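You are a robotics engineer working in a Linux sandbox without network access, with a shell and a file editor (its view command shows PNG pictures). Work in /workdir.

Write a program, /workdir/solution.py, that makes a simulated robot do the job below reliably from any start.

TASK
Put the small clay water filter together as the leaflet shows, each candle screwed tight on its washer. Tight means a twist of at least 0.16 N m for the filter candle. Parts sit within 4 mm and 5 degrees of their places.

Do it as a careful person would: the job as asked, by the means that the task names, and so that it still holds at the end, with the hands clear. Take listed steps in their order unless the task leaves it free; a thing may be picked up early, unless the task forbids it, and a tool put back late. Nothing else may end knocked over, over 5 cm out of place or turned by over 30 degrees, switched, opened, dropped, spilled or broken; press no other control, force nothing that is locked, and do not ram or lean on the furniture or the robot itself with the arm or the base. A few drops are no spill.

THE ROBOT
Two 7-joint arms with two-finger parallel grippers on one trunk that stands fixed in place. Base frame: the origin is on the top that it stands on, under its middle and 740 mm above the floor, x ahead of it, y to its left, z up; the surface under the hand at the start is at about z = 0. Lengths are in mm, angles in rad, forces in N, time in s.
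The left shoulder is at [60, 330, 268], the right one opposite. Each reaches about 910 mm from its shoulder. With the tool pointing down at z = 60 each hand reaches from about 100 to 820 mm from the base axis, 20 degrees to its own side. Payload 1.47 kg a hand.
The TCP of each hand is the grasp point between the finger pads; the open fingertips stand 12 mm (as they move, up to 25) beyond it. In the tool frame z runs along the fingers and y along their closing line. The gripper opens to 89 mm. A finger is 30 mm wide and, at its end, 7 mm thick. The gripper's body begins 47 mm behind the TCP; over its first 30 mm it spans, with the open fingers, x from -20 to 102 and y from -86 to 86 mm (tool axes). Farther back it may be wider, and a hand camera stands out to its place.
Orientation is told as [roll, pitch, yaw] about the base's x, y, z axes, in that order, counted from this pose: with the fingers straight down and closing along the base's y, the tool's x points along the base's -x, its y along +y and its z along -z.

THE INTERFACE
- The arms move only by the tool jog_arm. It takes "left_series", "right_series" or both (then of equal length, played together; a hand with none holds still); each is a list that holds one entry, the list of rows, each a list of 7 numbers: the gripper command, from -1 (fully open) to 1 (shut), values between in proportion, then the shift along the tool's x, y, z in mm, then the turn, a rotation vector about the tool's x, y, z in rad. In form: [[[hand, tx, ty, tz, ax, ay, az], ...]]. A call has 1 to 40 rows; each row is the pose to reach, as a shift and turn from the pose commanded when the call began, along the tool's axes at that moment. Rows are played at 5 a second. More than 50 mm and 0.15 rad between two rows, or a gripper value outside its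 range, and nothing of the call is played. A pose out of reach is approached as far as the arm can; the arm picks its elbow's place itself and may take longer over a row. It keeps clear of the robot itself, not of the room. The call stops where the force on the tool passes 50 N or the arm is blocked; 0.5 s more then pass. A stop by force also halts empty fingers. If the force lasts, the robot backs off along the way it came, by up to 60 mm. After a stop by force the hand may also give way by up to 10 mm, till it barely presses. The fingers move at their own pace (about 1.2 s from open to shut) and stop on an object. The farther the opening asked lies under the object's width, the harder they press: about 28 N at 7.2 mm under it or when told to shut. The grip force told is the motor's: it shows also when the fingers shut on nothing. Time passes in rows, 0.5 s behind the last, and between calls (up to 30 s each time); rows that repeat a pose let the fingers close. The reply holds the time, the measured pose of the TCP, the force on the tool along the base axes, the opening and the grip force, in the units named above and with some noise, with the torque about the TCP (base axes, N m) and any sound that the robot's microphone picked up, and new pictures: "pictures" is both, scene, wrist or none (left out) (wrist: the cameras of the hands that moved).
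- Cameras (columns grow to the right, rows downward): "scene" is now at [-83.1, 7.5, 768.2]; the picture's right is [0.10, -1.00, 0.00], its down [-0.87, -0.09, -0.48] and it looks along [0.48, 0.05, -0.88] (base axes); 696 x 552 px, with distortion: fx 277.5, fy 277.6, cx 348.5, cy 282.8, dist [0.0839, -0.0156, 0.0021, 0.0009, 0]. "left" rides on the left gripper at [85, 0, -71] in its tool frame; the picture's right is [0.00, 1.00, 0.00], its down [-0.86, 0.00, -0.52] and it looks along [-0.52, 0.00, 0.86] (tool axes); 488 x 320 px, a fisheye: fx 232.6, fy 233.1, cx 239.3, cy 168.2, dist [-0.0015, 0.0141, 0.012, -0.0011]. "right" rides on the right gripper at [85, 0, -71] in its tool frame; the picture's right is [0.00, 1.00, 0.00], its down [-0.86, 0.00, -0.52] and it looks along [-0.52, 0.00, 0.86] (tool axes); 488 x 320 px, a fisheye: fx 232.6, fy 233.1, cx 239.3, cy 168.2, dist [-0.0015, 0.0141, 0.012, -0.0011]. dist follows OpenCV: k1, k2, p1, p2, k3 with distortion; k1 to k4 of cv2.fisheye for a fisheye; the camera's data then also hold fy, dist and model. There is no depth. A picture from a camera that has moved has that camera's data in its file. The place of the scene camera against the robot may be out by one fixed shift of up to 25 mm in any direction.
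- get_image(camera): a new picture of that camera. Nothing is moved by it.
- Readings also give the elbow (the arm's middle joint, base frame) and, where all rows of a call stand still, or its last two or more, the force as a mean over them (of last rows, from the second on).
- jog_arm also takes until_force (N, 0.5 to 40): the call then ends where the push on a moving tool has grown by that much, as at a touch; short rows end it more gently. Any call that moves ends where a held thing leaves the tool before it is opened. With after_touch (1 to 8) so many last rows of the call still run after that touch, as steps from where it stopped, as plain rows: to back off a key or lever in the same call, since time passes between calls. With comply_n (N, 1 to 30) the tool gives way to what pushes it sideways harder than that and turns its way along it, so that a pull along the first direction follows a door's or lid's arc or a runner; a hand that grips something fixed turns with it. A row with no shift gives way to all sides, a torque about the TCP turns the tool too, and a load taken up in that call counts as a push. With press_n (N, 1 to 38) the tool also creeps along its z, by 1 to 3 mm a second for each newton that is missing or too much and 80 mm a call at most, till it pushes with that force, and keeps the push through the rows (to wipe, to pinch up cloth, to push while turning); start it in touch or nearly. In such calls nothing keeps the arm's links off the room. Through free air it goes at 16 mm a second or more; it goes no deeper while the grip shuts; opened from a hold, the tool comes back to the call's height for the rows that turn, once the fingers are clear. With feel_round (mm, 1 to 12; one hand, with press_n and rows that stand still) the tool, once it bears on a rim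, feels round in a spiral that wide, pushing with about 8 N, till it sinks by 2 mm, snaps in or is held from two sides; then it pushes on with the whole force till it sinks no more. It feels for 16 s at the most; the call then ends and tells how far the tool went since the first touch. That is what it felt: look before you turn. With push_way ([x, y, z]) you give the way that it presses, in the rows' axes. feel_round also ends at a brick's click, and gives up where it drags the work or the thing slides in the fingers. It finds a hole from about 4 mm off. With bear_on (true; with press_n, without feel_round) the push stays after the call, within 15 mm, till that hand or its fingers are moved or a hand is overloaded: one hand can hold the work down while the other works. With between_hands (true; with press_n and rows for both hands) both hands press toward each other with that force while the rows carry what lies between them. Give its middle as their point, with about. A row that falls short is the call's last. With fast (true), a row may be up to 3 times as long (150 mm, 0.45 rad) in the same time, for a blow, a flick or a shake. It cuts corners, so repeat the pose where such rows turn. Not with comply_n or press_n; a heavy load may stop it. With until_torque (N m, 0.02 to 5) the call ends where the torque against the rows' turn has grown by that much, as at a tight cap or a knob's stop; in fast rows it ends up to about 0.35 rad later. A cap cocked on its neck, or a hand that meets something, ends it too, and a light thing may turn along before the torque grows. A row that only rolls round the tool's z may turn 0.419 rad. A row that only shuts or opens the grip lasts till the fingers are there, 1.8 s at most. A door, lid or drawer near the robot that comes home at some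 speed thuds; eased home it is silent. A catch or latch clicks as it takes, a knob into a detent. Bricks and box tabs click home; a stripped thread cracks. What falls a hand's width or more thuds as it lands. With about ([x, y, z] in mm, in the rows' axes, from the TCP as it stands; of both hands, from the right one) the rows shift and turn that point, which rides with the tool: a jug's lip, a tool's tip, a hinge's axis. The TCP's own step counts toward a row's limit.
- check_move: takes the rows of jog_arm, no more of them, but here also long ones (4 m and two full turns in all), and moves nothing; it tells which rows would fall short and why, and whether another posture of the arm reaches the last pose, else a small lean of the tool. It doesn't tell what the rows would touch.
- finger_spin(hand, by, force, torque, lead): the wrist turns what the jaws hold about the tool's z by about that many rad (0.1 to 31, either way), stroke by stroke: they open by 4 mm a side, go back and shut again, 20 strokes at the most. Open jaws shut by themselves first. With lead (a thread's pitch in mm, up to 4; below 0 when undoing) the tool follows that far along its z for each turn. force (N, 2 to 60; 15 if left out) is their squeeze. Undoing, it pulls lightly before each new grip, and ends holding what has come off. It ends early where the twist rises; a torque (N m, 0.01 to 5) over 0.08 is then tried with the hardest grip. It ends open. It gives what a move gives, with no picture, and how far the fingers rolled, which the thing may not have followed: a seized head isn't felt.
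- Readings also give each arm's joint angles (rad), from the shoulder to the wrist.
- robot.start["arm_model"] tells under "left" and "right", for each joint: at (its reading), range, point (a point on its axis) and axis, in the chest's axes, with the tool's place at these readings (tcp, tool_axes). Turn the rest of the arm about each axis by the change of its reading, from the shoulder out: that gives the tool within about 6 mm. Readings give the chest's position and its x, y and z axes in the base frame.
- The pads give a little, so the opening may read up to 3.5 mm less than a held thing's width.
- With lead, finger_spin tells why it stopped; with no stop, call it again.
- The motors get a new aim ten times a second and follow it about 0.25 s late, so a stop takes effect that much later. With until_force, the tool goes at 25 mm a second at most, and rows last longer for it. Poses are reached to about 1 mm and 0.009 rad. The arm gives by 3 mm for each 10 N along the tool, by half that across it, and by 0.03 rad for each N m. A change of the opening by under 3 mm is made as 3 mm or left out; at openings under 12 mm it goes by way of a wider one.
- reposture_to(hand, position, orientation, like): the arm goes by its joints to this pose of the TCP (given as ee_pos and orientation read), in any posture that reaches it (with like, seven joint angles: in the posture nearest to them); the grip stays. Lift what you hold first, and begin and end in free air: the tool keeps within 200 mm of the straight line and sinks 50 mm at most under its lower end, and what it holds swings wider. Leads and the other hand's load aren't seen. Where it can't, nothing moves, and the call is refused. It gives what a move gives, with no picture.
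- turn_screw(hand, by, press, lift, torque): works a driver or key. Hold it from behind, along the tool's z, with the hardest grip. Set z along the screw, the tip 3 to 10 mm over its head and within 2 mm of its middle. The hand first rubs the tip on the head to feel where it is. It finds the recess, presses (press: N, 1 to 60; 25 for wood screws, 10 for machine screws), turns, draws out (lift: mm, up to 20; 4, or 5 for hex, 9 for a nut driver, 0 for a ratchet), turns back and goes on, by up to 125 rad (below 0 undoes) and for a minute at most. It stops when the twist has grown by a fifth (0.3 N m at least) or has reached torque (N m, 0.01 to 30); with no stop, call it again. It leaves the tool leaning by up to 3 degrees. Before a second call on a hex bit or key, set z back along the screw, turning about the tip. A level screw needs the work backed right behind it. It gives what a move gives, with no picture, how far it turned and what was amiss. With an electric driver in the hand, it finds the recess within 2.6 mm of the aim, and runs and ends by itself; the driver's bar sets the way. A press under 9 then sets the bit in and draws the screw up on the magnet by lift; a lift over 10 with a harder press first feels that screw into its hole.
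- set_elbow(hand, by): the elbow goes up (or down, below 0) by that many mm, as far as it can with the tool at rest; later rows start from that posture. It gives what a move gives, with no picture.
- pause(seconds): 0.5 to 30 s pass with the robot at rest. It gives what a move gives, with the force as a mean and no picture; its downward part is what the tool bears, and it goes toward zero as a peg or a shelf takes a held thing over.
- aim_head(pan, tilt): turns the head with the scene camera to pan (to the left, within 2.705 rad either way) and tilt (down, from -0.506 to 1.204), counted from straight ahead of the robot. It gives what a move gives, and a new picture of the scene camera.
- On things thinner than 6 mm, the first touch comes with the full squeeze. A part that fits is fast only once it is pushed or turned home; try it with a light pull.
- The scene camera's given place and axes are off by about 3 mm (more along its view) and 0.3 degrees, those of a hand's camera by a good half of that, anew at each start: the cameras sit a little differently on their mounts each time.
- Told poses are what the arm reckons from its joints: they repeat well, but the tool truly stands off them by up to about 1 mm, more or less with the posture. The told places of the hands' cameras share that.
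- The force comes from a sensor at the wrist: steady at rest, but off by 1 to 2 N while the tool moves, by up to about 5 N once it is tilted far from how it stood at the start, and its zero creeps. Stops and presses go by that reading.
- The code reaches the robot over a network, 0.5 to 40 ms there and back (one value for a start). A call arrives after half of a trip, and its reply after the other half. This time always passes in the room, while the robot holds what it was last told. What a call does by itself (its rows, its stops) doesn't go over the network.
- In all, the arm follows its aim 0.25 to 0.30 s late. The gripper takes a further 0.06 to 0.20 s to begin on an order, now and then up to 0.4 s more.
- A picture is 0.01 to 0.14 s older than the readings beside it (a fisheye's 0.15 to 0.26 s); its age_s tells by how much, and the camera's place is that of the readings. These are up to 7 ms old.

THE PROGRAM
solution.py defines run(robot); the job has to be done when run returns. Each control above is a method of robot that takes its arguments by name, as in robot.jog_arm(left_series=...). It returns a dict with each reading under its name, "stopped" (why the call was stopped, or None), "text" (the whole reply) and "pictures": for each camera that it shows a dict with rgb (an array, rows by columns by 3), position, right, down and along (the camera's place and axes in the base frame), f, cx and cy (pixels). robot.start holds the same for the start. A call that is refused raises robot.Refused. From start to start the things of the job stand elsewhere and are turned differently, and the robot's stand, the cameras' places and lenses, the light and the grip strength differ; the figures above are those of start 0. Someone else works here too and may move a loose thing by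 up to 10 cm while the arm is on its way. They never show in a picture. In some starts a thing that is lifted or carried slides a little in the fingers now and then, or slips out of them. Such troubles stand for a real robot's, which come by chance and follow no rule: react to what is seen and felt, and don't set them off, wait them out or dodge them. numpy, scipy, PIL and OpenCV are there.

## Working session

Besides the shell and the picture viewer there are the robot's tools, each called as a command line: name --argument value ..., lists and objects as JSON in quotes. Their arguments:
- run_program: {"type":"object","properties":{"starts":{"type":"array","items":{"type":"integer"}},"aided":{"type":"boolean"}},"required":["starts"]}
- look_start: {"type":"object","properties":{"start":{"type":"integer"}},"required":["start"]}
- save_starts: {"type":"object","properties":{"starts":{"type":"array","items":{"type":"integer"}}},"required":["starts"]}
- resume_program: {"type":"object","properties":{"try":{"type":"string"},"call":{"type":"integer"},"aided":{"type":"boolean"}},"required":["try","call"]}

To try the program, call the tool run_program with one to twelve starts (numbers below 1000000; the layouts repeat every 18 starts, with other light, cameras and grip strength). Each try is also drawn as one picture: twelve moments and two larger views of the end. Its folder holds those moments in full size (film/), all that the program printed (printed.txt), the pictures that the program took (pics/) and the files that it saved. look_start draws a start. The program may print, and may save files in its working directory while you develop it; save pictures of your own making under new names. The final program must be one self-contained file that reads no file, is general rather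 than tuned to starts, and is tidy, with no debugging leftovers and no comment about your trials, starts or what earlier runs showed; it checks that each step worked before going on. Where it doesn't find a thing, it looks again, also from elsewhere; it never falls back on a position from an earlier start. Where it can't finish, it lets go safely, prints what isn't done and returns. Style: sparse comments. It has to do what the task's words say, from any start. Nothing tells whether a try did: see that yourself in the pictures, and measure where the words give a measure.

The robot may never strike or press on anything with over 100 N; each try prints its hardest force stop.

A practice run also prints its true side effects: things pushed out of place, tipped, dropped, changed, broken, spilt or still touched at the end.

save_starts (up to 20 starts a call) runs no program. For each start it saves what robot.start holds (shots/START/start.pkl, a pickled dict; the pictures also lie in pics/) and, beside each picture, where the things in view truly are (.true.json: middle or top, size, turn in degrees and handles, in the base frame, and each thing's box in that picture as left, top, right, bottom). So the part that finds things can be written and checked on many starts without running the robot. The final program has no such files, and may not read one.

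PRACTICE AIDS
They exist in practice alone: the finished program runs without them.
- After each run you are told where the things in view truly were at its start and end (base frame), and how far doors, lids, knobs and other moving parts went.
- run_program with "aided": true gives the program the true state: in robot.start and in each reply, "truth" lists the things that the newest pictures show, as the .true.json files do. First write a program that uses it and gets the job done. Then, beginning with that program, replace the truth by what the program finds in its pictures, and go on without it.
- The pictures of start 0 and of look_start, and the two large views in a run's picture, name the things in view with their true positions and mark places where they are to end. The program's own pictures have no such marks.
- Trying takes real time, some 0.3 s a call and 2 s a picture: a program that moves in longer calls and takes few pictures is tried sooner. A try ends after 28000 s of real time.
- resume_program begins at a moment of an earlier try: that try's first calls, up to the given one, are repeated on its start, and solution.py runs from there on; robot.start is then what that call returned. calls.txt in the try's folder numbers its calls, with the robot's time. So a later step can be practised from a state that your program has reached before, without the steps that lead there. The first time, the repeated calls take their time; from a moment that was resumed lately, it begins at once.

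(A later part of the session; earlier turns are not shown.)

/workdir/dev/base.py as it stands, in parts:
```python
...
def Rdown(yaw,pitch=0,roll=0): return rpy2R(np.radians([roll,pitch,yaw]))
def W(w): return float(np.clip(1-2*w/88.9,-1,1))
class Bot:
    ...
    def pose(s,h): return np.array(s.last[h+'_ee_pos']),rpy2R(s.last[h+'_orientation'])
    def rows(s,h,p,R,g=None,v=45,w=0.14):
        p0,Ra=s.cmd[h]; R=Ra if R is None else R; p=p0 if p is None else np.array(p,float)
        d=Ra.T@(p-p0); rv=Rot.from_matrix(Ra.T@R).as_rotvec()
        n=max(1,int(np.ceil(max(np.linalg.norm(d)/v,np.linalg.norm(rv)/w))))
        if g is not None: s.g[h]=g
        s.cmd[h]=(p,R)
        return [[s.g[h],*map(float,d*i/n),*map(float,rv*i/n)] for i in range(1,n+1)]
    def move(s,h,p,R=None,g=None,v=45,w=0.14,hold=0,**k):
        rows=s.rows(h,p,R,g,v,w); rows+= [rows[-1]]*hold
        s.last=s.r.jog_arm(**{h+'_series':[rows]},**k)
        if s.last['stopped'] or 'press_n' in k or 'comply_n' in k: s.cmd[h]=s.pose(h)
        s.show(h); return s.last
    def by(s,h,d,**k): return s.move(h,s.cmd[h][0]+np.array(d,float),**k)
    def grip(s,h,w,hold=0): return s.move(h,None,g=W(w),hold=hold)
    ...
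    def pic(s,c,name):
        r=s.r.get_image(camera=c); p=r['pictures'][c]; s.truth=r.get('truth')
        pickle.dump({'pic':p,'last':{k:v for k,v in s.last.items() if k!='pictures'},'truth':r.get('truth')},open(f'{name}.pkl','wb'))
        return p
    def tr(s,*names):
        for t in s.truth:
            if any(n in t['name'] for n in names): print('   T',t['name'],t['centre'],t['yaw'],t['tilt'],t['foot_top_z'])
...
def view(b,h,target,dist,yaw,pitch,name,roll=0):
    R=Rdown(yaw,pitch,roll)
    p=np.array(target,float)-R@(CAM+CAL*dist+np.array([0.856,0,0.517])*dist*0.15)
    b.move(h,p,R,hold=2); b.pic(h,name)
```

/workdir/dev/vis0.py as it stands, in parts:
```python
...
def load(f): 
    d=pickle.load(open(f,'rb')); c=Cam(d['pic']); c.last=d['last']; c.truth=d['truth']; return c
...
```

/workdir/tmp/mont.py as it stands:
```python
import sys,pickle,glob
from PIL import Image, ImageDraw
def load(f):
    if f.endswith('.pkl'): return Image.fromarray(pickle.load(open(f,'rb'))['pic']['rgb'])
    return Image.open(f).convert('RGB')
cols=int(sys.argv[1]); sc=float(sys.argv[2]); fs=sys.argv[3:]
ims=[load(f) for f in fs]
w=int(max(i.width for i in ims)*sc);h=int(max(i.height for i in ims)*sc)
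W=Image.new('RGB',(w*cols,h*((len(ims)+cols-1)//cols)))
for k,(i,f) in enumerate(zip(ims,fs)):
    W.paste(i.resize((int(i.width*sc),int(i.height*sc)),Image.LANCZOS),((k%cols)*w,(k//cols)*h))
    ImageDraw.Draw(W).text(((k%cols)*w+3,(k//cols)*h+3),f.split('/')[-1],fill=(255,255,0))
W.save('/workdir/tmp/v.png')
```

resume_program --try "runs/008_start2" --call 61 --aided true

```text
start 2: the program ran to its end; ended at 170 s after 45 calls; force stops 0; side effects: filter candle0 is still touched; picture: runs/010_start2/film.png
truly, at the start (base frame, mm): candle plate middle [435.0, -170.0, 27.0], turned 90.0 degrees; rubber washer middle [620.0, -242.0, 21.0], turned 90.0 degrees; rubber washer middle [620.0, -186.0, 21.0], turned 90.0 degrees; rubber washer middle [620.0, -130.0, 21.0], turned 90.0 degrees; sealing ring middle [575.0, -15.0, 23.0], turned 90.0 degrees; upper clay pot middle [485.0, 578.0, 71.0], turned -95.0 degrees; clay lid middle [575.0, 355.0, 35.0], turned 90.0 degrees; filter candle middle [615.0, 570.0, 58.0], turned 90.0 degrees; filter candle middle [653.0, 654.0, 27.0], turned 166.0 degrees; filter candle middle [273.0, 212.0, 23.0], turned 160.0 degrees; lower clay pot middle [486.0, 170.0, 85.0], turned 90.0 degrees; filter leaflet middle [230.0, 460.0, 133.0], turned 90.0 degrees; filter board middle [505.0, 170.0, 10.0], turned 90.0 degrees
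truly, at the end (base frame, mm): candle plate middle [453.0, 173.0, 164.0], turned 74.0 degrees; rubber washer middle [463.0, 132.0, 163.0], turned 105.0 degrees; rubber washer middle [483.0, 202.0, 163.0], turned 93.0 degrees; rubber washer middle [413.0, 184.0, 163.0], turned 164.0 degrees; sealing ring middle [575.0, -15.0, 23.0], turned 90.0 degrees; upper clay pot middle [485.0, 578.0, 71.0], turned -95.0 degrees; clay lid middle [575.0, 355.0, 35.0], turned 90.0 degrees; filter candle middle [483.0, 202.0, 210.0], turned -71.0 degrees; filter candle middle [653.0, 654.0, 27.0], turned 166.0 degrees; filter candle middle [273.0, 212.0, 23.0], turned 160.0 degrees; lower clay pot middle [486.0, 170.0, 85.0], turned 88.0 degrees; filter board middle [505.0, 170.0, 10.0], turned 90.0 degrees; filter leaflet middle [230.0, 460.0, 133.0], turned 90.0 degrees
, -0.8, 15.1] Mz 0.36 pl [455.0, 172.0] 82.0 c 210.0 -59.0 rel -141.0  
step 148.2 [483.4, 204.3, 223.8] q7 0.124 F [-2.0, -0.8, 14.7] Mz 0.47 pl [455.0, 172.0] 81.0 c 210.0 -61.0 rel -142.0  
step 149.3 [483.7, 203.3, 223.3] q7 0.07 F [-0.4, -2.3, 12.9] Mz 0.44 pl [454.0, 172.0] 80.0 c 210.0 -63.0 rel -143.0  
step 150.4 [483.8, 203.2, 222.3] q7 0.0 F [0.1, -3.4, 14.0] Mz 0.41 pl [454.0, 172.0] 80.0 c 210.0 -63.0 rel -143.0  
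step 151.6 [484.1, 203.1, 221.4] q7 -0.061 F [0.0, -3.4, 13.6] Mz 0.31 pl [454.0, 172.0] 80.0 c 210.0 -63.0 rel -143.0  
step 152.7 [483.8, 203.0, 220.4] q7 -0.124 F [-0.1, -3.5, 13.9] Mz 0.28 pl [454.0, 172.0] 80.0 c 210.0 -63.0 rel -143.0  
step 153.9 [483.8, 202.6, 219.5] q7 -0.18 F [-0.3, -3.2, 14.0] Mz 0.17 pl [454.0, 172.0] 80.0 c 210.0 -63.0 rel -143.0  
step 155.0 [483.5, 202.6, 218.3] q7 -0.243 F [0.4, -3.6, 13.9] Mz 0.28 pl [454.0, 172.0] 80.0 c 210.0 -64.0 rel -144.0  
step 156.2 [483.5, 202.5, 217.6] q7 -0.293 F [-0.4, -3.8, 14.5] Mz 0.42 pl [454.0, 172.0] 80.0 c 210.0 -64.0 rel -144.0  
step 157.3 [483.0, 202.6, 216.6] q7 -0.358 F [-2.5, -4.3, 14.9] Mz 0.39 pl [454.0, 172.0] 79.0 c 210.0 -64.0 rel -143.0  
step 158.5 [483.4, 202.4, 215.5] q7 -0.419 F [-2.3, -4.2, 15.4] Mz 0.28 pl [454.0, 172.0] 79.0 c 210.0 -64.0 rel -143.0  
step 159.6 [483.2, 202.4, 214.7] q7 -0.476 F [-1.0, -4.9, 13.0] Mz 0.37 pl [454.0, 172.0] 79.0 c 210.0 -64.0 rel -143.0  
step 160.8 [482.9, 202.3, 213.6] q7 -0.541 F [-1.3, -4.7, 13.2] Mz 0.23 pl [454.0, 172.0] 79.0 c 210.0 -64.0 rel -143.0  
step 161.9 [482.6, 202.3, 212.8] q7 -0.606 F [-2.1, -4.0, 13.7] Mz 0.18 pl [454.0, 172.0] 79.0 c 210.0 -64.0 rel -143.0  
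step 163.0 [482.7, 202.4, 212.0] q7 -0.656 F [-1.9, -4.1, 14.4] Mz 0.34 pl [454.0, 172.0] 79.0 c 210.0 -65.0 rel -144.0  
step 164.2 [483.1, 202.2, 211.1] q7 -0.717 F [-2.1, -4.0, 15.0] Mz 0.41 pl [455.0, 172.0] 79.0 c 210.0 -66.0 rel -145.0  
step 165.3 [483.2, 202.0, 210.6] q7 -0.775 F [-2.2, -3.6, 15.2] Mz 0.4 pl [455.0, 172.0] 78.0 c 210.0 -66.0 rel -144.0  
step 166.5 [482.9, 202.6, 209.3] q7 -0.838 F [-1.4, -3.6, 13.7] Mz 0.4 pl [455.0, 172.0] 78.0 c 210.0 -67.0 rel -145.0  
step 167.6 [483.0, 202.2, 208.9] q7 -0.894 F [-2.0, -4.3, 15.4] Mz 0.59 pl [454.0, 172.0] 77.0 c 210.0 -67.0 rel -144.0  
step 168.8 [483.3, 201.8, 208.8] q7 -0.948 F [-0.6, -6.5, 14.8] Mz 0.62 pl [454.0, 173.0] 76.0 c 210.0 -69.0 rel -145.0  
step 169.9 [483.2, 201.5, 208.9] q7 -1.007 F [-0.4, -6.6, 14.8] Mz 0.49 pl [453.0, 173.0] 74.0 c 210.0 -71.0 rel -145.0
```

```bash
cd /workdir; cd $(ls -d runs/* | tail -1); head -n -12 printed.txt | cut -c1-220
```

```text
 95.0 [477.3, 206.5, 256.6] q7 0.274 F [-0.2, -0.2, 0.3] Mz 0.01 pl [455.0, 170.0] 90.0 c 217.0 0.0 rel -90.0 stopped in row 11 (left hand): the force on the tool changed 
turn 98.1 [477.5, 206.7, 255.6] q7 -2.494 F [-7.0, 1.5, 9.6] Mz 0.03 pl [457.0, 171.0] 89.0 c 216.0 -159.0 rel 112.0  
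open 100.1 [477.0, 206.7, 255.5] q7 -2.494 F [-0.2, 0.1, 0.0] Mz 0.0 pl [457.0, 171.0] 89.0 c 216.0 -159.0 rel 112.0  
shut 105.0 [478.0, 206.8, 250.7] q7 2.478 F [-0.3, 0.4, 0.2] Mz 0.0 pl [456.0, 171.0] 89.0 c 216.0 -159.0 rel 112.0  
turn 110.1 [478.2, 206.4, 248.7] q7 -2.468 F [-4.3, 1.0, 10.8] Mz 0.03 pl [457.0, 170.0] 89.0 c 214.0 -84.0 rel -173.0  
open 111.5 [478.0, 206.5, 248.6] q7 -2.468 F [-0.4, 0.3, 0.1] Mz 0.0 pl [457.0, 170.0] 89.0 c 214.0 -84.0 rel -173.0  
shut 116.5 [477.4, 206.1, 243.6] q7 2.47 F [-0.7, -0.3, -0.3] Mz 0.0 pl [456.0, 170.0] 89.0 c 214.0 -84.0 rel -173.0  
turn 120.3 [478.7, 205.9, 241.5] q7 -2.468 F [-3.6, 0.1, 10.0] Mz 0.02 pl [457.0, 170.0] 88.0 c 213.0 -9.0 rel -97.0  
open 121.7 [478.5, 205.9, 241.5] q7 -2.466 F [-0.1, 0.2, -0.1] Mz 0.0 pl [457.0, 170.0] 88.0 c 213.0 -9.0 rel -97.0  
shut 126.5 [477.8, 206.2, 235.9] q7 2.471 F [-0.4, 0.1, 0.1] Mz 0.0 pl [456.0, 170.0] 88.0 c 213.0 -9.0 rel -97.0  
turn 130.8 [478.2, 205.4, 233.8] q7 -2.48 F [-3.7, -0.8, 9.5] Mz 0.04 pl [457.0, 170.0] 88.0 c 211.0 66.0 rel -22.0  
open 132.7 [478.1, 205.4, 233.8] q7 -2.48 F [-0.3, 0.1, 0.1] Mz 0.0 pl [457.0, 170.0] 88.0 c 211.0 66.0 rel -22.0  
shut 137.7 [477.5, 206.7, 227.8] q7 2.484 F [0.0, -0.1, 0.3] Mz -0.03 pl [457.0, 170.0] 88.0 c 211.0 66.0 rel -22.0  
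turn 140.2 [479.4, 206.2, 227.1] q7 0.522 F [-3.1, 1.6, 1.3] Mz -0.16 pl [457.0, 169.0] 90.0 c 210.0 -46.0 rel -136.0 stopped in row 6 (left hand): the torque grew by the amount  
step 141.3 [481.0, 206.6, 226.6] q7 0.466 F [-6.9, 2.7, 15.6] Mz 0.12 pl [457.0, 170.0] 88.0 c 210.0 -49.0 rel -137.0  
step 142.4 [481.7, 206.4, 225.9] q7 0.415 F [-6.1, 2.6, 15.3] Mz 0.13 pl [457.0, 170.0] 88.0 c 210.0 -49.0 rel -137.0  
step 143.6 [482.0, 206.4, 225.6] q7 0.356 F [-3.9, 2.5, 14.5] Mz 0.23 pl [457.0, 171.0] 87.0 c 210.0 -52.0 rel -139.0  
step 144.7 [482.7, 205.9, 225.2] q7 0.295 F [-3.3, 0.9, 15.5] Mz 0.26 pl [457.0, 171.0] 86.0 c 210.0 -54.0 rel -140.0  
step 145.9 [482.9, 205.7, 224.8] q7 0.241 F [-3.4, 0.8, 15.6] Mz 0.33 pl [456.0, 172.0] 84.0 c 210.0 -57.0 rel -141.0  
step 147.0 [482.9, 205.1, 224.4] q7 0.178 F [-1.9, -0.8, 15.1] Mz 0.36 pl [455.0, 172.0] 82.0 c 210.0 -59.0 rel -141.0  
step 148.2 [483.4, 204.3, 223.8] q7 0.124 F [-2.0, -0.8, 14.7] Mz 0.47 pl [455.0, 172.0] 81.0 c 210.0 -61.0 rel -142.0  
step 149.3 [483.7, 203.3, 223.3] q7 0.07 F [-0.4, -2.3, 12.9] Mz 0.44 pl [454.0, 172.0] 80.0 c 210.0 -63.0 rel -143.0  
step 150.4 [483.8, 203.2, 222.3] q7 0.0 F [0.1, -3.4, 14.0] Mz 0.41 pl [454.0, 172.0] 80.0 c 210.0 -63.0 rel -143.0  
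step 151.6 [484.1, 203.1, 221.4] q7 -0.061 F [0.0, -3.4, 13.6] Mz 0.31 pl [454.0, 172.0] 80.0 c 210.0 -63.0 rel -143.0  
step 152.7 [483.8, 203.0, 220.4] q7 -0.124 F [-0.1, -3.5, 13.9] Mz 0.28 pl [454.0, 172.0] 80.0 c 210.0 -63.0 rel -143.0  
step 153.9 [483.8, 202.6, 219.5] q7 -0.18 F [-0.3, -3.2, 14.0] Mz 0.17 pl [454.0, 172.0] 80.0 c 210.0 -63.0 rel -143.0  
step 155.0 [483.5, 202.6, 218.3] q7 -0.243 F [0.4, -3.6, 13.9] Mz 0.28 pl [454.0, 172.0] 80.0 c 210.0 -64.0 rel -144.0  
step 156.2 [483.5, 202.5, 217.6] q7 -0.293 F [-0.4, -3.8, 14.5] Mz 0.42 pl [454.0, 172.0] 80.0 c 210.0 -64.0 rel -144.0  
```

```bash
cd /workdir; cat dev/base.py dev/kin0.py > solution.py; cat >> solution.py <<'E'
def run(robot):
    b=Bot(robot); b.g['left']=1; h='left'; sh=b.show; b.show=lambda h:0
    b.K=pickle.load(open('/workdir/tmp/K.pkl','rb')) if 0 else b.K
    def T(tag=''):
        L=b.last;t={x['name']:x for x in L['truth'] if x['centre'][2]>150}
        p,c=t['candle plate'],t['filter candle']
        print(tag,L['left_ee_pos'],'F',L['left_contact_force'],'Mz',L['left_moment'][2],'pl',p['centre'][:2],p['yaw'],'c',c['centre'][2],'rel',(c['yaw']-p['yaw']+180)%360-180,(L['stopped'] or '')[:30],L.get('heard',''))
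    def roll(a,dz=0,step=0.4,hold=0,**k):
        n=int(np.ceil(abs(a)/step));rows=[[b.g[h],0,0,0,0,0,a*i/n] for i in range(1,n+1)]
        if dz:
            n=int(np.ceil(abs(a)/0.149));rows=[[b.g[h],0,0,dz*i/n,0,0,a*i/n] for i in range(1,n+1)]
        b.last=robot.jog_arm(left_series=[rows+[rows[-1]]*hold],**k); b.cmd[h]=b.pose(h)
    b.move('left',[477.5,206.4,270],hold=1)
    b.move('left',[477.5,206.4,240],until_force=5,v=2);T()
    for i in range(6):
        a=b.last['left_joint angles'][6]+2.5
        roll(a,dz=a/np.pi,until_torque=0.08);T('turn')
        if b.last['stopped']: break
        b.grip(h,52)
        roll(b.last['left_joint angles'][6]-2.5);
        b.grip(h,0);T('shut')
    for i in range(14):
        roll(0.04,hold=2);T('step')
        if b.last['left_moment'][2]>0.3: break
    b.grip(h,52);T('open')
    b.move('left',b.pose(h)[0]+[0,0,80]);T()
    b.move('left',[420,420,400],Rdown(180),g=-1)
    b.show=sh
    h='right'
    b.move(h,[575,-89.5,120],Rdown(180),g=W(26)); b.cmd[h]=b.pose(h)
    b.move(h,[575,-89.5,43],v=20,hold=1); b.pic(h,'r0')
    b.grip(h,5,hold=1)
    b.by(h,[0,0,50],hold=3); b.pic(h,'r1'); b.tr('ring')
    b.move(h,[480,-200,330],hold=3); b.pic(h,'r2'); b.tr('ring')
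    b.show=lambda h:0
    b.move('left',[450,300,400],Rdown(270))
    view(b,'left',[480,-125,320],220,-90,-62,'r3')
    b.move('left',[450,300,400],Rdown(270))
    b.show=sh
    b.move(h,[455,95.5,310]); b.cmd[h]=b.pose(h)
    b.move(h,[455,95.5,280],hold=2); b.pic(h,'r4');b.tr('ring','plate')
    b.move(h,[455,95.5,170],until_force=3,v=5); b.pic(h,'r5');b.tr('ring','plate')
    b.grip(h,22,hold=2); b.by(h,[0,0,80]); b.pic(h,'r6');b.tr('ring','plate')
E
```

```text
(no output)
```

resume_program --try "runs/008_start2" --call 61 --aided true

```text
start 2: the program ran to its end; ended at 203 s after 50 calls; force stops 0; side effects: none; picture: runs/011_start2/film.png
truly, at the start (base frame, mm): candle plate middle [435.0, -170.0, 27.0], turned 90.0 degrees; rubber washer middle [620.0, -242.0, 21.0], turned 90.0 degrees; rubber washer middle [620.0, -186.0, 21.0], turned 90.0 degrees; rubber washer middle [620.0, -130.0, 21.0], turned 90.0 degrees; sealing ring middle [575.0, -15.0, 23.0], turned 90.0 degrees; upper clay pot middle [485.0, 578.0, 71.0], turned -95.0 degrees; clay lid middle [575.0, 355.0, 35.0], turned 90.0 degrees; filter candle middle [615.0, 570.0, 58.0], turned 90.0 degrees; filter candle middle [653.0, 654.0, 27.0], turned 166.0 degrees; filter candle middle [273.0, 212.0, 23.0], turned 160.0 degrees; lower clay pot middle [486.0, 170.0, 85.0], turned 90.0 degrees; filter leaflet middle [230.0, 460.0, 133.0], turned 90.0 degrees; filter board middle [505.0, 170.0, 10.0], turned 90.0 degrees
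truly, at the end (base frame, mm): candle plate middle [454.0, 172.0, 164.0], turned 79.0 degrees; rubber washer middle [467.0, 132.0, 163.0], turned 109.0 degrees; rubber washer middle [413.0, 180.0, 163.0], turned 168.0 degrees; sealing ring middle [454.0, 169.0, 174.0], turned 90.0 degrees; upper clay pot middle [485.0, 578.0, 71.0], turned -95.0 degrees; clay lid middle [575.0, 355.0, 35.0], turned 90.0 degrees; filter candle middle [482.0, 203.0, 210.0], turned -63.0 degrees; filter candle middle [653.0, 654.0, 27.0], turned 166.0 degrees; filter candle middle [273.0, 212.0, 23.0], turned 160.0 degrees; lower clay pot middle [486.0, 170.0, 85.0], turned 90.0 degrees; filter board middle [505.0, 170.0, 10.0], turned 90.0 degrees; filter leaflet middle [230.0, 460.0, 133.0], turned 90.0 degrees
210.0 rel -140.0  
step [478.4, 205.2, 250.5] F [1.4, -2.2, -0.2] Mz 0.18 pl [453.0, 171.0] 84.0 c 211.0 rel -139.0  
step [478.7, 204.8, 250.7] F [2.0, -2.1, -0.4] Mz 0.21 pl [453.0, 171.0] 82.0 c 211.0 rel -139.0  
step [479.0, 204.3, 250.7] F [2.2, -2.9, 0.1] Mz 0.24 pl [453.0, 171.0] 81.0 c 211.0 rel -140.0  
step [479.1, 204.3, 251.0] F [2.0, -3.0, 0.5] Mz 0.28 pl [453.0, 171.0] 80.0 c 211.0 rel -141.0  
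step [479.4, 204.3, 251.5] F [2.9, -3.6, 0.0] Mz 0.28 pl [453.0, 171.0] 79.0 c 212.0 rel -141.0  
step [479.2, 203.9, 252.2] F [3.7, -4.0, 0.8] Mz 0.32 pl [453.0, 171.0] 77.0 c 213.0 rel -141.0  
open [479.3, 203.9, 252.1] F [-0.1, 0.2, 0.0] Mz -0.01 pl [454.0, 172.0] 78.0 c 210.0 rel -141.0  
 [478.2, 205.3, 329.4] F [-0.2, 0.1, -0.3] Mz 0.0 pl [454.0, 172.0] 78.0 c 210.0 rel -141.0  
r 177.5 [573.9, -89.5, 119.2] [   0.2   -0.1 -179.8] F [-0.1, 0.3, -0.3] M [-0.04, 0.01, -0.01] w 25.5 0.1  
r 179.1 [575.9, -89.2, 43.5] [   0.1    0.1 -179.8] F [0.2, 0.1, 0.6] M [-0.02, 0.04, -0.01] w 25.5 0.1  
r 181.0 [575.9, -89.1, 43.5] [   0.1    0.1 -179.8] F [-0.05, 0.56, 0.56] M [-0.03, 0.04, -0.01] w 11.7 14.4  
r 182.5 [576.3, -89.1, 93.6] [   0.1    0.1 -179.8] F [-0.44, 0.23, 0.2] M [-0.05, -0.04, -0.01] w 11.7 14.6  
   T sealing ring [576.0, -16.0, 73.0] 90.0 0 [70.0, 75.0]
r 185.1 [481.0, -200.0, 330.4] [   0.2    0.1 -179.8] F [-0.51, 0.3, 0.27] M [-0.06, 0.03, -0.02] w 11.7 14.0  
   T sealing ring [481.0, -127.0, 309.0] 90.0 0 [307.0, 312.0]
r 195.7 [456.9, 95.2, 311.0] [   0.2    0.1 -179.9] F [0.0, 0.2, -0.3] M [-0.03, 0.01, -0.01] w 11.7 14.9  
r 196.8 [454.5, 95.6, 279.9] [   0.1    0.1 -179.8] F [-0.02, 0.67, -0.61] M [-0.04, -0.03, 0.0] w 11.7 14.9  
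   T candle plate [454.0, 172.0, 164.0] 78.0 0 [149.0, 179.0]
   T sealing ring [454.0, 169.0, 259.0] 90.0 0 [256.0, 261.0]
r 200.9 [454.0, 95.3, 204.2] [   0.2    0.1 -179.8] F [-0.2, -0.1, 1.3] M [-0.12, 0.03, -0.02] w 11.7 14.6 stopped in row 18 (right hand): the force on the tool changed by as much as was asked; the commanded pose now  
   T candle plate [454.0, 172.0, 164.0] 79.0 0 [149.0, 179.0]
   T sealing ring [454.0, 168.0, 183.0] 90.0 0 [180.0, 186.0]
r 202.5 [454.0, 95.3, 204.2] [   0.2    0.1 -179.8] F [-0.04, 0.37, 0.4] M [-0.07, -0.02, -0.01] w 22.0 0.1  
r 203.4 [454.0, 95.5, 284.0] [   0.     0.  -179.9] F [0.0, 0.3, -0.6] M [-0.05, 0.03, -0.01] w 22.0 0.1  
   T candle plate [454.0, 172.0, 164.0] 79.0 0 [149.0, 179.0]
   T sealing ring [454.0, 169.0, 174.0] 90.0 8 [160.0, 189.0]
```

```bash
cd /workdir; cd $(ls -d runs/* | tail -1); head -n -14 printed.txt | cut -c1-220; tail -1 calls.txt;  python3 ../../tmp/mont.py 3 1.35 r0.pkl r1.pkl r3.pkl r4.pkl r5.pkl r6.pkl
```

```text
 [477.3, 206.5, 256.6] F [-0.2, -0.2, 0.3] Mz 0.01 pl [455.0, 170.0] 90.0 c 217.0 rel -90.0 stopped in row 11 (left hand): 
turn [477.3, 206.3, 255.7] F [-0.8, -0.2, -0.1] Mz 0.01 pl [456.0, 171.0] 87.0 c 216.0 rel 114.0  
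shut [477.3, 206.8, 255.6] F [0.0, 0.1, 0.0] Mz 0.01 pl [455.0, 171.0] 87.0 c 216.0 rel 114.0  
turn [477.3, 206.3, 254.0] F [-0.4, 0.5, 0.1] Mz 0.01 pl [455.0, 172.0] 86.0 c 214.0 rel -169.0  
shut [477.8, 206.1, 254.4] F [-0.3, 0.2, 0.1] Mz -0.01 pl [454.0, 171.0] 86.0 c 214.0 rel -169.0  
turn [477.8, 206.1, 252.6] F [-0.1, -0.5, -0.2] Mz 0.02 pl [454.0, 171.0] 85.0 c 213.0 rel -93.0  
shut [477.4, 206.8, 252.7] F [-0.3, -0.1, 0.0] Mz 0.0 pl [454.0, 171.0] 86.0 c 213.0 rel -94.0  
turn [477.2, 206.4, 251.1] F [-0.3, -0.4, 0.0] Mz 0.02 pl [454.0, 172.0] 86.0 c 211.0 rel -20.0  
shut [477.4, 206.8, 250.9] F [-0.2, 0.2, 0.0] Mz 0.02 pl [454.0, 171.0] 86.0 c 211.0 rel -19.0  
turn [477.7, 206.2, 250.0] F [0.0, 0.5, -0.3] Mz 0.01 pl [457.0, 170.0] 90.0 c 210.0 rel -139.0 stopped in row 16 (left hand): 
step [478.1, 205.3, 250.3] F [-0.8, -0.5, 0.6] Mz 0.01 pl [455.0, 169.0] 88.0 c 211.0 rel -139.0  
step [478.0, 205.5, 250.2] F [-0.1, 0.1, -0.2] Mz 0.01 pl [454.0, 171.0] 86.0 c 210.0 rel -140.0  
step [478.4, 205.2, 250.5] F [1.4, -2.2, -0.2] Mz 0.18 pl [453.0, 171.0] 84.0 c 211.0 rel -139.0  
step [478.7, 204.8, 250.7] F [2.0, -2.1, -0.4] Mz 0.21 pl [453.0, 171.0] 82.0 c 211.0 rel -139.0  
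step [479.0, 204.3, 250.7] F [2.2, -2.9, 0.1] Mz 0.24 pl [453.0, 171.0] 81.0 c 211.0 rel -140.0  
step [479.1, 204.3, 251.0] F [2.0, -3.0, 0.5] Mz 0.28 pl [453.0, 171.0] 80.0 c 211.0 rel -141.0  
step [479.4, 204.3, 251.5] F [2.9, -3.6, 0.0] Mz 0.28 pl [453.0, 171.0] 79.0 c 212.0 rel -141.0  
step [479.2, 203.9, 252.2] F [3.7, -4.0, 0.8] Mz 0.32 pl [453.0, 171.0] 77.0 c 213.0 rel -141.0  
open [479.3, 203.9, 252.1] F [-0.1, 0.2, 0.0] Mz -0.01 pl [454.0, 172.0] 78.0 c 210.0 rel -141.0  
 [478.2, 205.3, 329.4] F [-0.2, 0.1, -0.3] Mz 0.0 pl [454.0, 172.0] 78.0 c 210.0 rel -141.0  
r 177.5 [573.9, -89.5, 119.2] [   0.2   -0.1 -179.8] F [-0.1, 0.3, -0.3] M [-0.04, 0.01, -0.01] w 25.5 0.1  
r 179.1 [575.9, -89.2, 43.5] [   0.1    0.1 -179.8] F [0.2, 0.1, 0.6] M [-0.02, 0.04, -0.01] w 25.5 0.1  
r 181.0 [575.9, -89.1, 43.5] [   0.1    0.1 -179.8] F [-0.05, 0.56, 0.56] M [-0.03, 0.04, -0.01] w 11.7 14.4  
r 182.5 [576.3, -89.1, 93.6] [   0.1    0.1 -179.8] F [-0.44, 0.23, 0.2] M [-0.05, -0.04, -0.01] w 11.7 14.6  
111 203.4 s get_image
```

View /workdir/tmp/v.png

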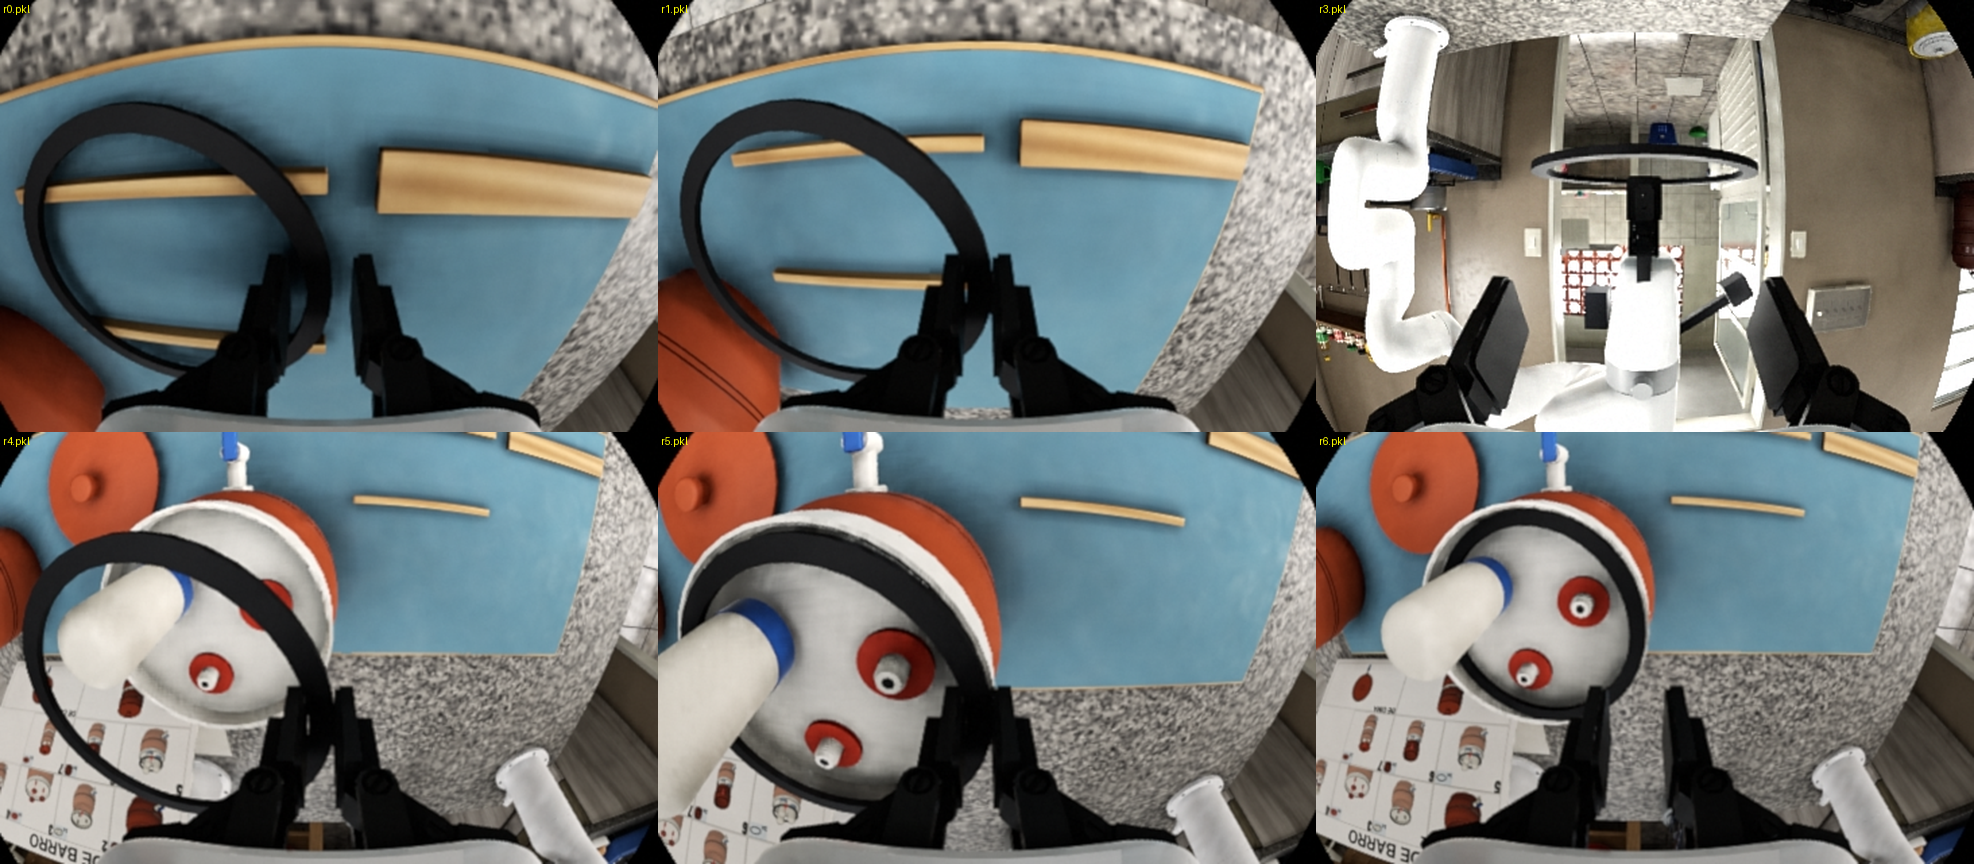

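```bash
cd /workdir; cat dev/base.py dev/kin0.py > solution.py; cat >> solution.py <<'E'
def run(robot):
    b=Bot(robot); sh=b.show; off=lambda h:0; b.show=off
    h='right'
    b.move(h,[454,78,240],g=1); b.cmd[h]=b.pose(h)
    b.move(h,[454,78,206],v=10)
    b.show=sh
    b.move(h,[454,85.5,206],v=2,hold=2); b.pic(h,'n0'); b.tr('ring','plate')
    b.show=off
    b.by(h,[0,-10,80]); b.move(h,[450,-100,350],Rdown(90),g=-1)
    h='left'
    view(b,h,[485,578,100],230,180,0,'u0')
    b.move(h,[485,502,230],Rdown(180),g=W(40)); b.cmd[h]=b.pose(h)
    b.show=sh
    b.move(h,[485,502,122],v=10,until_force=4); b.pic(h,'u1')
    b.grip(h,0,hold=2); b.pic(h,'u2'); b.tr('upper')
    b.by(h,[0,0,40],v=10,hold=3); b.pic(h,'u3'); b.tr('upper')
    b.by(h,[0,0,230],hold=3)
    b.move(h,[520,330,400],Rdown(90),hold=3);b.pic(h,'u4'); b.tr('upper')
    b.show=off
    view(b,'right',[445,330,340],330,90,-59,'u5')
    view(b,'right',[445,330,320],330,90,-75,'u6');b.tr('upper')
    b.move('right',[450,-100,350],Rdown(90))
    b.show=sh
    b.move(h,[455,246,400],Rdown(0+1e-3) if 0 else Rdown(90));
    b.move(h,[530,172,400],Rdown(90),hold=2);b.pic(h,'u7'); b.tr('upper','plate','ring')
E
```

```text
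(no output)
```

resume_program --try "runs/011_start2" --call 111 --aided true

```text
start 2: the program ran to its end; ended at 243 s after 26 calls; force stops 0; side effects: filter upper is still touched; picture: runs/012_start2/film.png
truly, at the start (base frame, mm): candle plate middle [435.0, -170.0, 27.0], turned 90.0 degrees; rubber washer middle [620.0, -242.0, 21.0], turned 90.0 degrees; rubber washer middle [620.0, -186.0, 21.0], turned 90.0 degrees; rubber washer middle [620.0, -130.0, 21.0], turned 90.0 degrees; sealing ring middle [575.0, -15.0, 23.0], turned 90.0 degrees; upper clay pot middle [485.0, 578.0, 71.0], turned -95.0 degrees; clay lid middle [575.0, 355.0, 35.0], turned 90.0 degrees; filter candle middle [615.0, 570.0, 58.0], turned 90.0 degrees; filter candle middle [653.0, 654.0, 27.0], turned 166.0 degrees; filter candle middle [273.0, 212.0, 23.0], turned 160.0 degrees; lower clay pot middle [486.0, 170.0, 85.0], turned 90.0 degrees; filter leaflet middle [230.0, 460.0, 133.0], turned 90.0 degrees; filter board middle [505.0, 170.0, 10.0], turned 90.0 degrees
truly, at the end (base frame, mm): candle plate middle [454.0, 172.0, 164.0], turned 79.0 degrees; rubber washer middle [467.0, 132.0, 163.0], turned 109.0 degrees; rubber washer middle [413.0, 180.0, 163.0], turned 168.0 degrees; sealing ring middle [455.0, 170.0, 164.0], turned 90.0 degrees; upper clay pot middle [616.0, 172.0, 362.0], turned 175.0 degrees; clay lid middle [575.0, 355.0, 35.0], turned 90.0 degrees; filter candle middle [482.0, 203.0, 210.0], turned -63.0 degrees; filter candle middle [653.0, 654.0, 27.0], turned 166.0 degrees; filter candle middle [273.0, 212.0, 23.0], turned 160.0 degrees; lower clay pot middle [486.0, 170.0, 85.0], turned 90.0 degrees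; filter board middle [505.0, 170.0, 10.0], turned 90.0 degrees
r 207.5 [454.2, 85.5, 205.6] [   0.     0.  -179.9] F [-0.35, 0.14, 0.11] M [-0.02, -0.05, 0.0] w 0.0 17.7  
   T candle plate [454.0, 172.0, 164.0] 79.0 0 [149.0, 179.0]
   T sealing ring [455.0, 170.0, 164.0] 90.0 0 [161.0, 166.0]
l 222.0 [485.0, 502.3, 122.0] [  0.2  -0.1 179.9] F [-0.2, 0.0, 0.2] M [0.0, -0.01, 0.0] w 40.0 0.0  
l 223.8 [484.9, 499.4, 121.7] [  1.3  -0.2 180. ] F [-0.33, -2.84, 0.69] M [-0.56, 0.07, 0.08] w 11.7 21.7  
   T upper clay pot [485.0, 579.0, 71.0] -95.0 0 [12.0, 130.0]
l 225.8 [485.0, 502.1, 161.9] [   0.3    0.1 -180. ] F [-0.18, 0.08, -6.36] M [-0.54, -0.03, -0.01] w 9.9 21.7  
   T upper clay pot [485.0, 585.0, 117.0] -95.0 4 [52.0, 182.0]
l 228.1 [485.2, 501.6, 392.1] [  0.2  -0.1 180. ] F [-0.54, 0.04, -5.96] M [-0.58, -0.04, -0.01] w 7.7 21.6  
l 231.7 [519.8, 329.1, 398.6] [-0.1 -0.4 90.4] F [-0.24, 0.13, -6.68] M [-0.06, 0.53, 0.0] w 7.7 22.0  
   T upper clay pot [605.0, 330.0, 361.0] 175.0 9 [287.0, 434.0]
   T upper clay pot [605.0, 330.0, 361.0] 175.0 9 [288.0, 434.0]
l 240.9 [456.3, 245.7, 399.1] [ 0.  -0.2 90. ] F [-0.6, 0.4, -6.7] M [-0.06, 0.5, 0.0] w 7.7 21.7  
l 243.2 [530.4, 171.8, 400.6] [-0.1 -0.2 90. ] F [0.06, 0.02, -6.32] M [0.0, 0.54, 0.0] w 7.7 22.2  
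   T candle plate [454.0, 172.0, 164.0] 79.0 0 [149.0, 179.0]
   T sealing ring [455.0, 170.0, 164.0] 90.0 0 [161.0, 166.0]
   T upper clay pot [616.0, 172.0, 362.0] 175.0 9 [289.0, 435.0]
```

```bash
cd /workdir; cd $(ls -d runs/* | tail -1); head -n -12 printed.txt | cut -c1-220; tail -1 calls.txt;  python3 ../../tmp/mont.py 3 1.35 n0.pkl u0.pkl u2.pkl u5.pkl u6.pkl u7.pkl
```

```text
r 207.5 [454.2, 85.5, 205.6] [   0.     0.  -179.9] F [-0.35, 0.14, 0.11] M [-0.02, -0.05, 0.0] w 0.0 17.7  
   T candle plate [454.0, 172.0, 164.0] 79.0 0 [149.0, 179.0]
   T sealing ring [455.0, 170.0, 164.0] 90.0 0 [161.0, 166.0]
l 222.0 [485.0, 502.3, 122.0] [  0.2  -0.1 179.9] F [-0.2, 0.0, 0.2] M [0.0, -0.01, 0.0] w 40.0 0.0  
l 223.8 [484.9, 499.4, 121.7] [  1.3  -0.2 180. ] F [-0.33, -2.84, 0.69] M [-0.56, 0.07, 0.08] w 11.7 21.7  
137 243.2 s get_image
```

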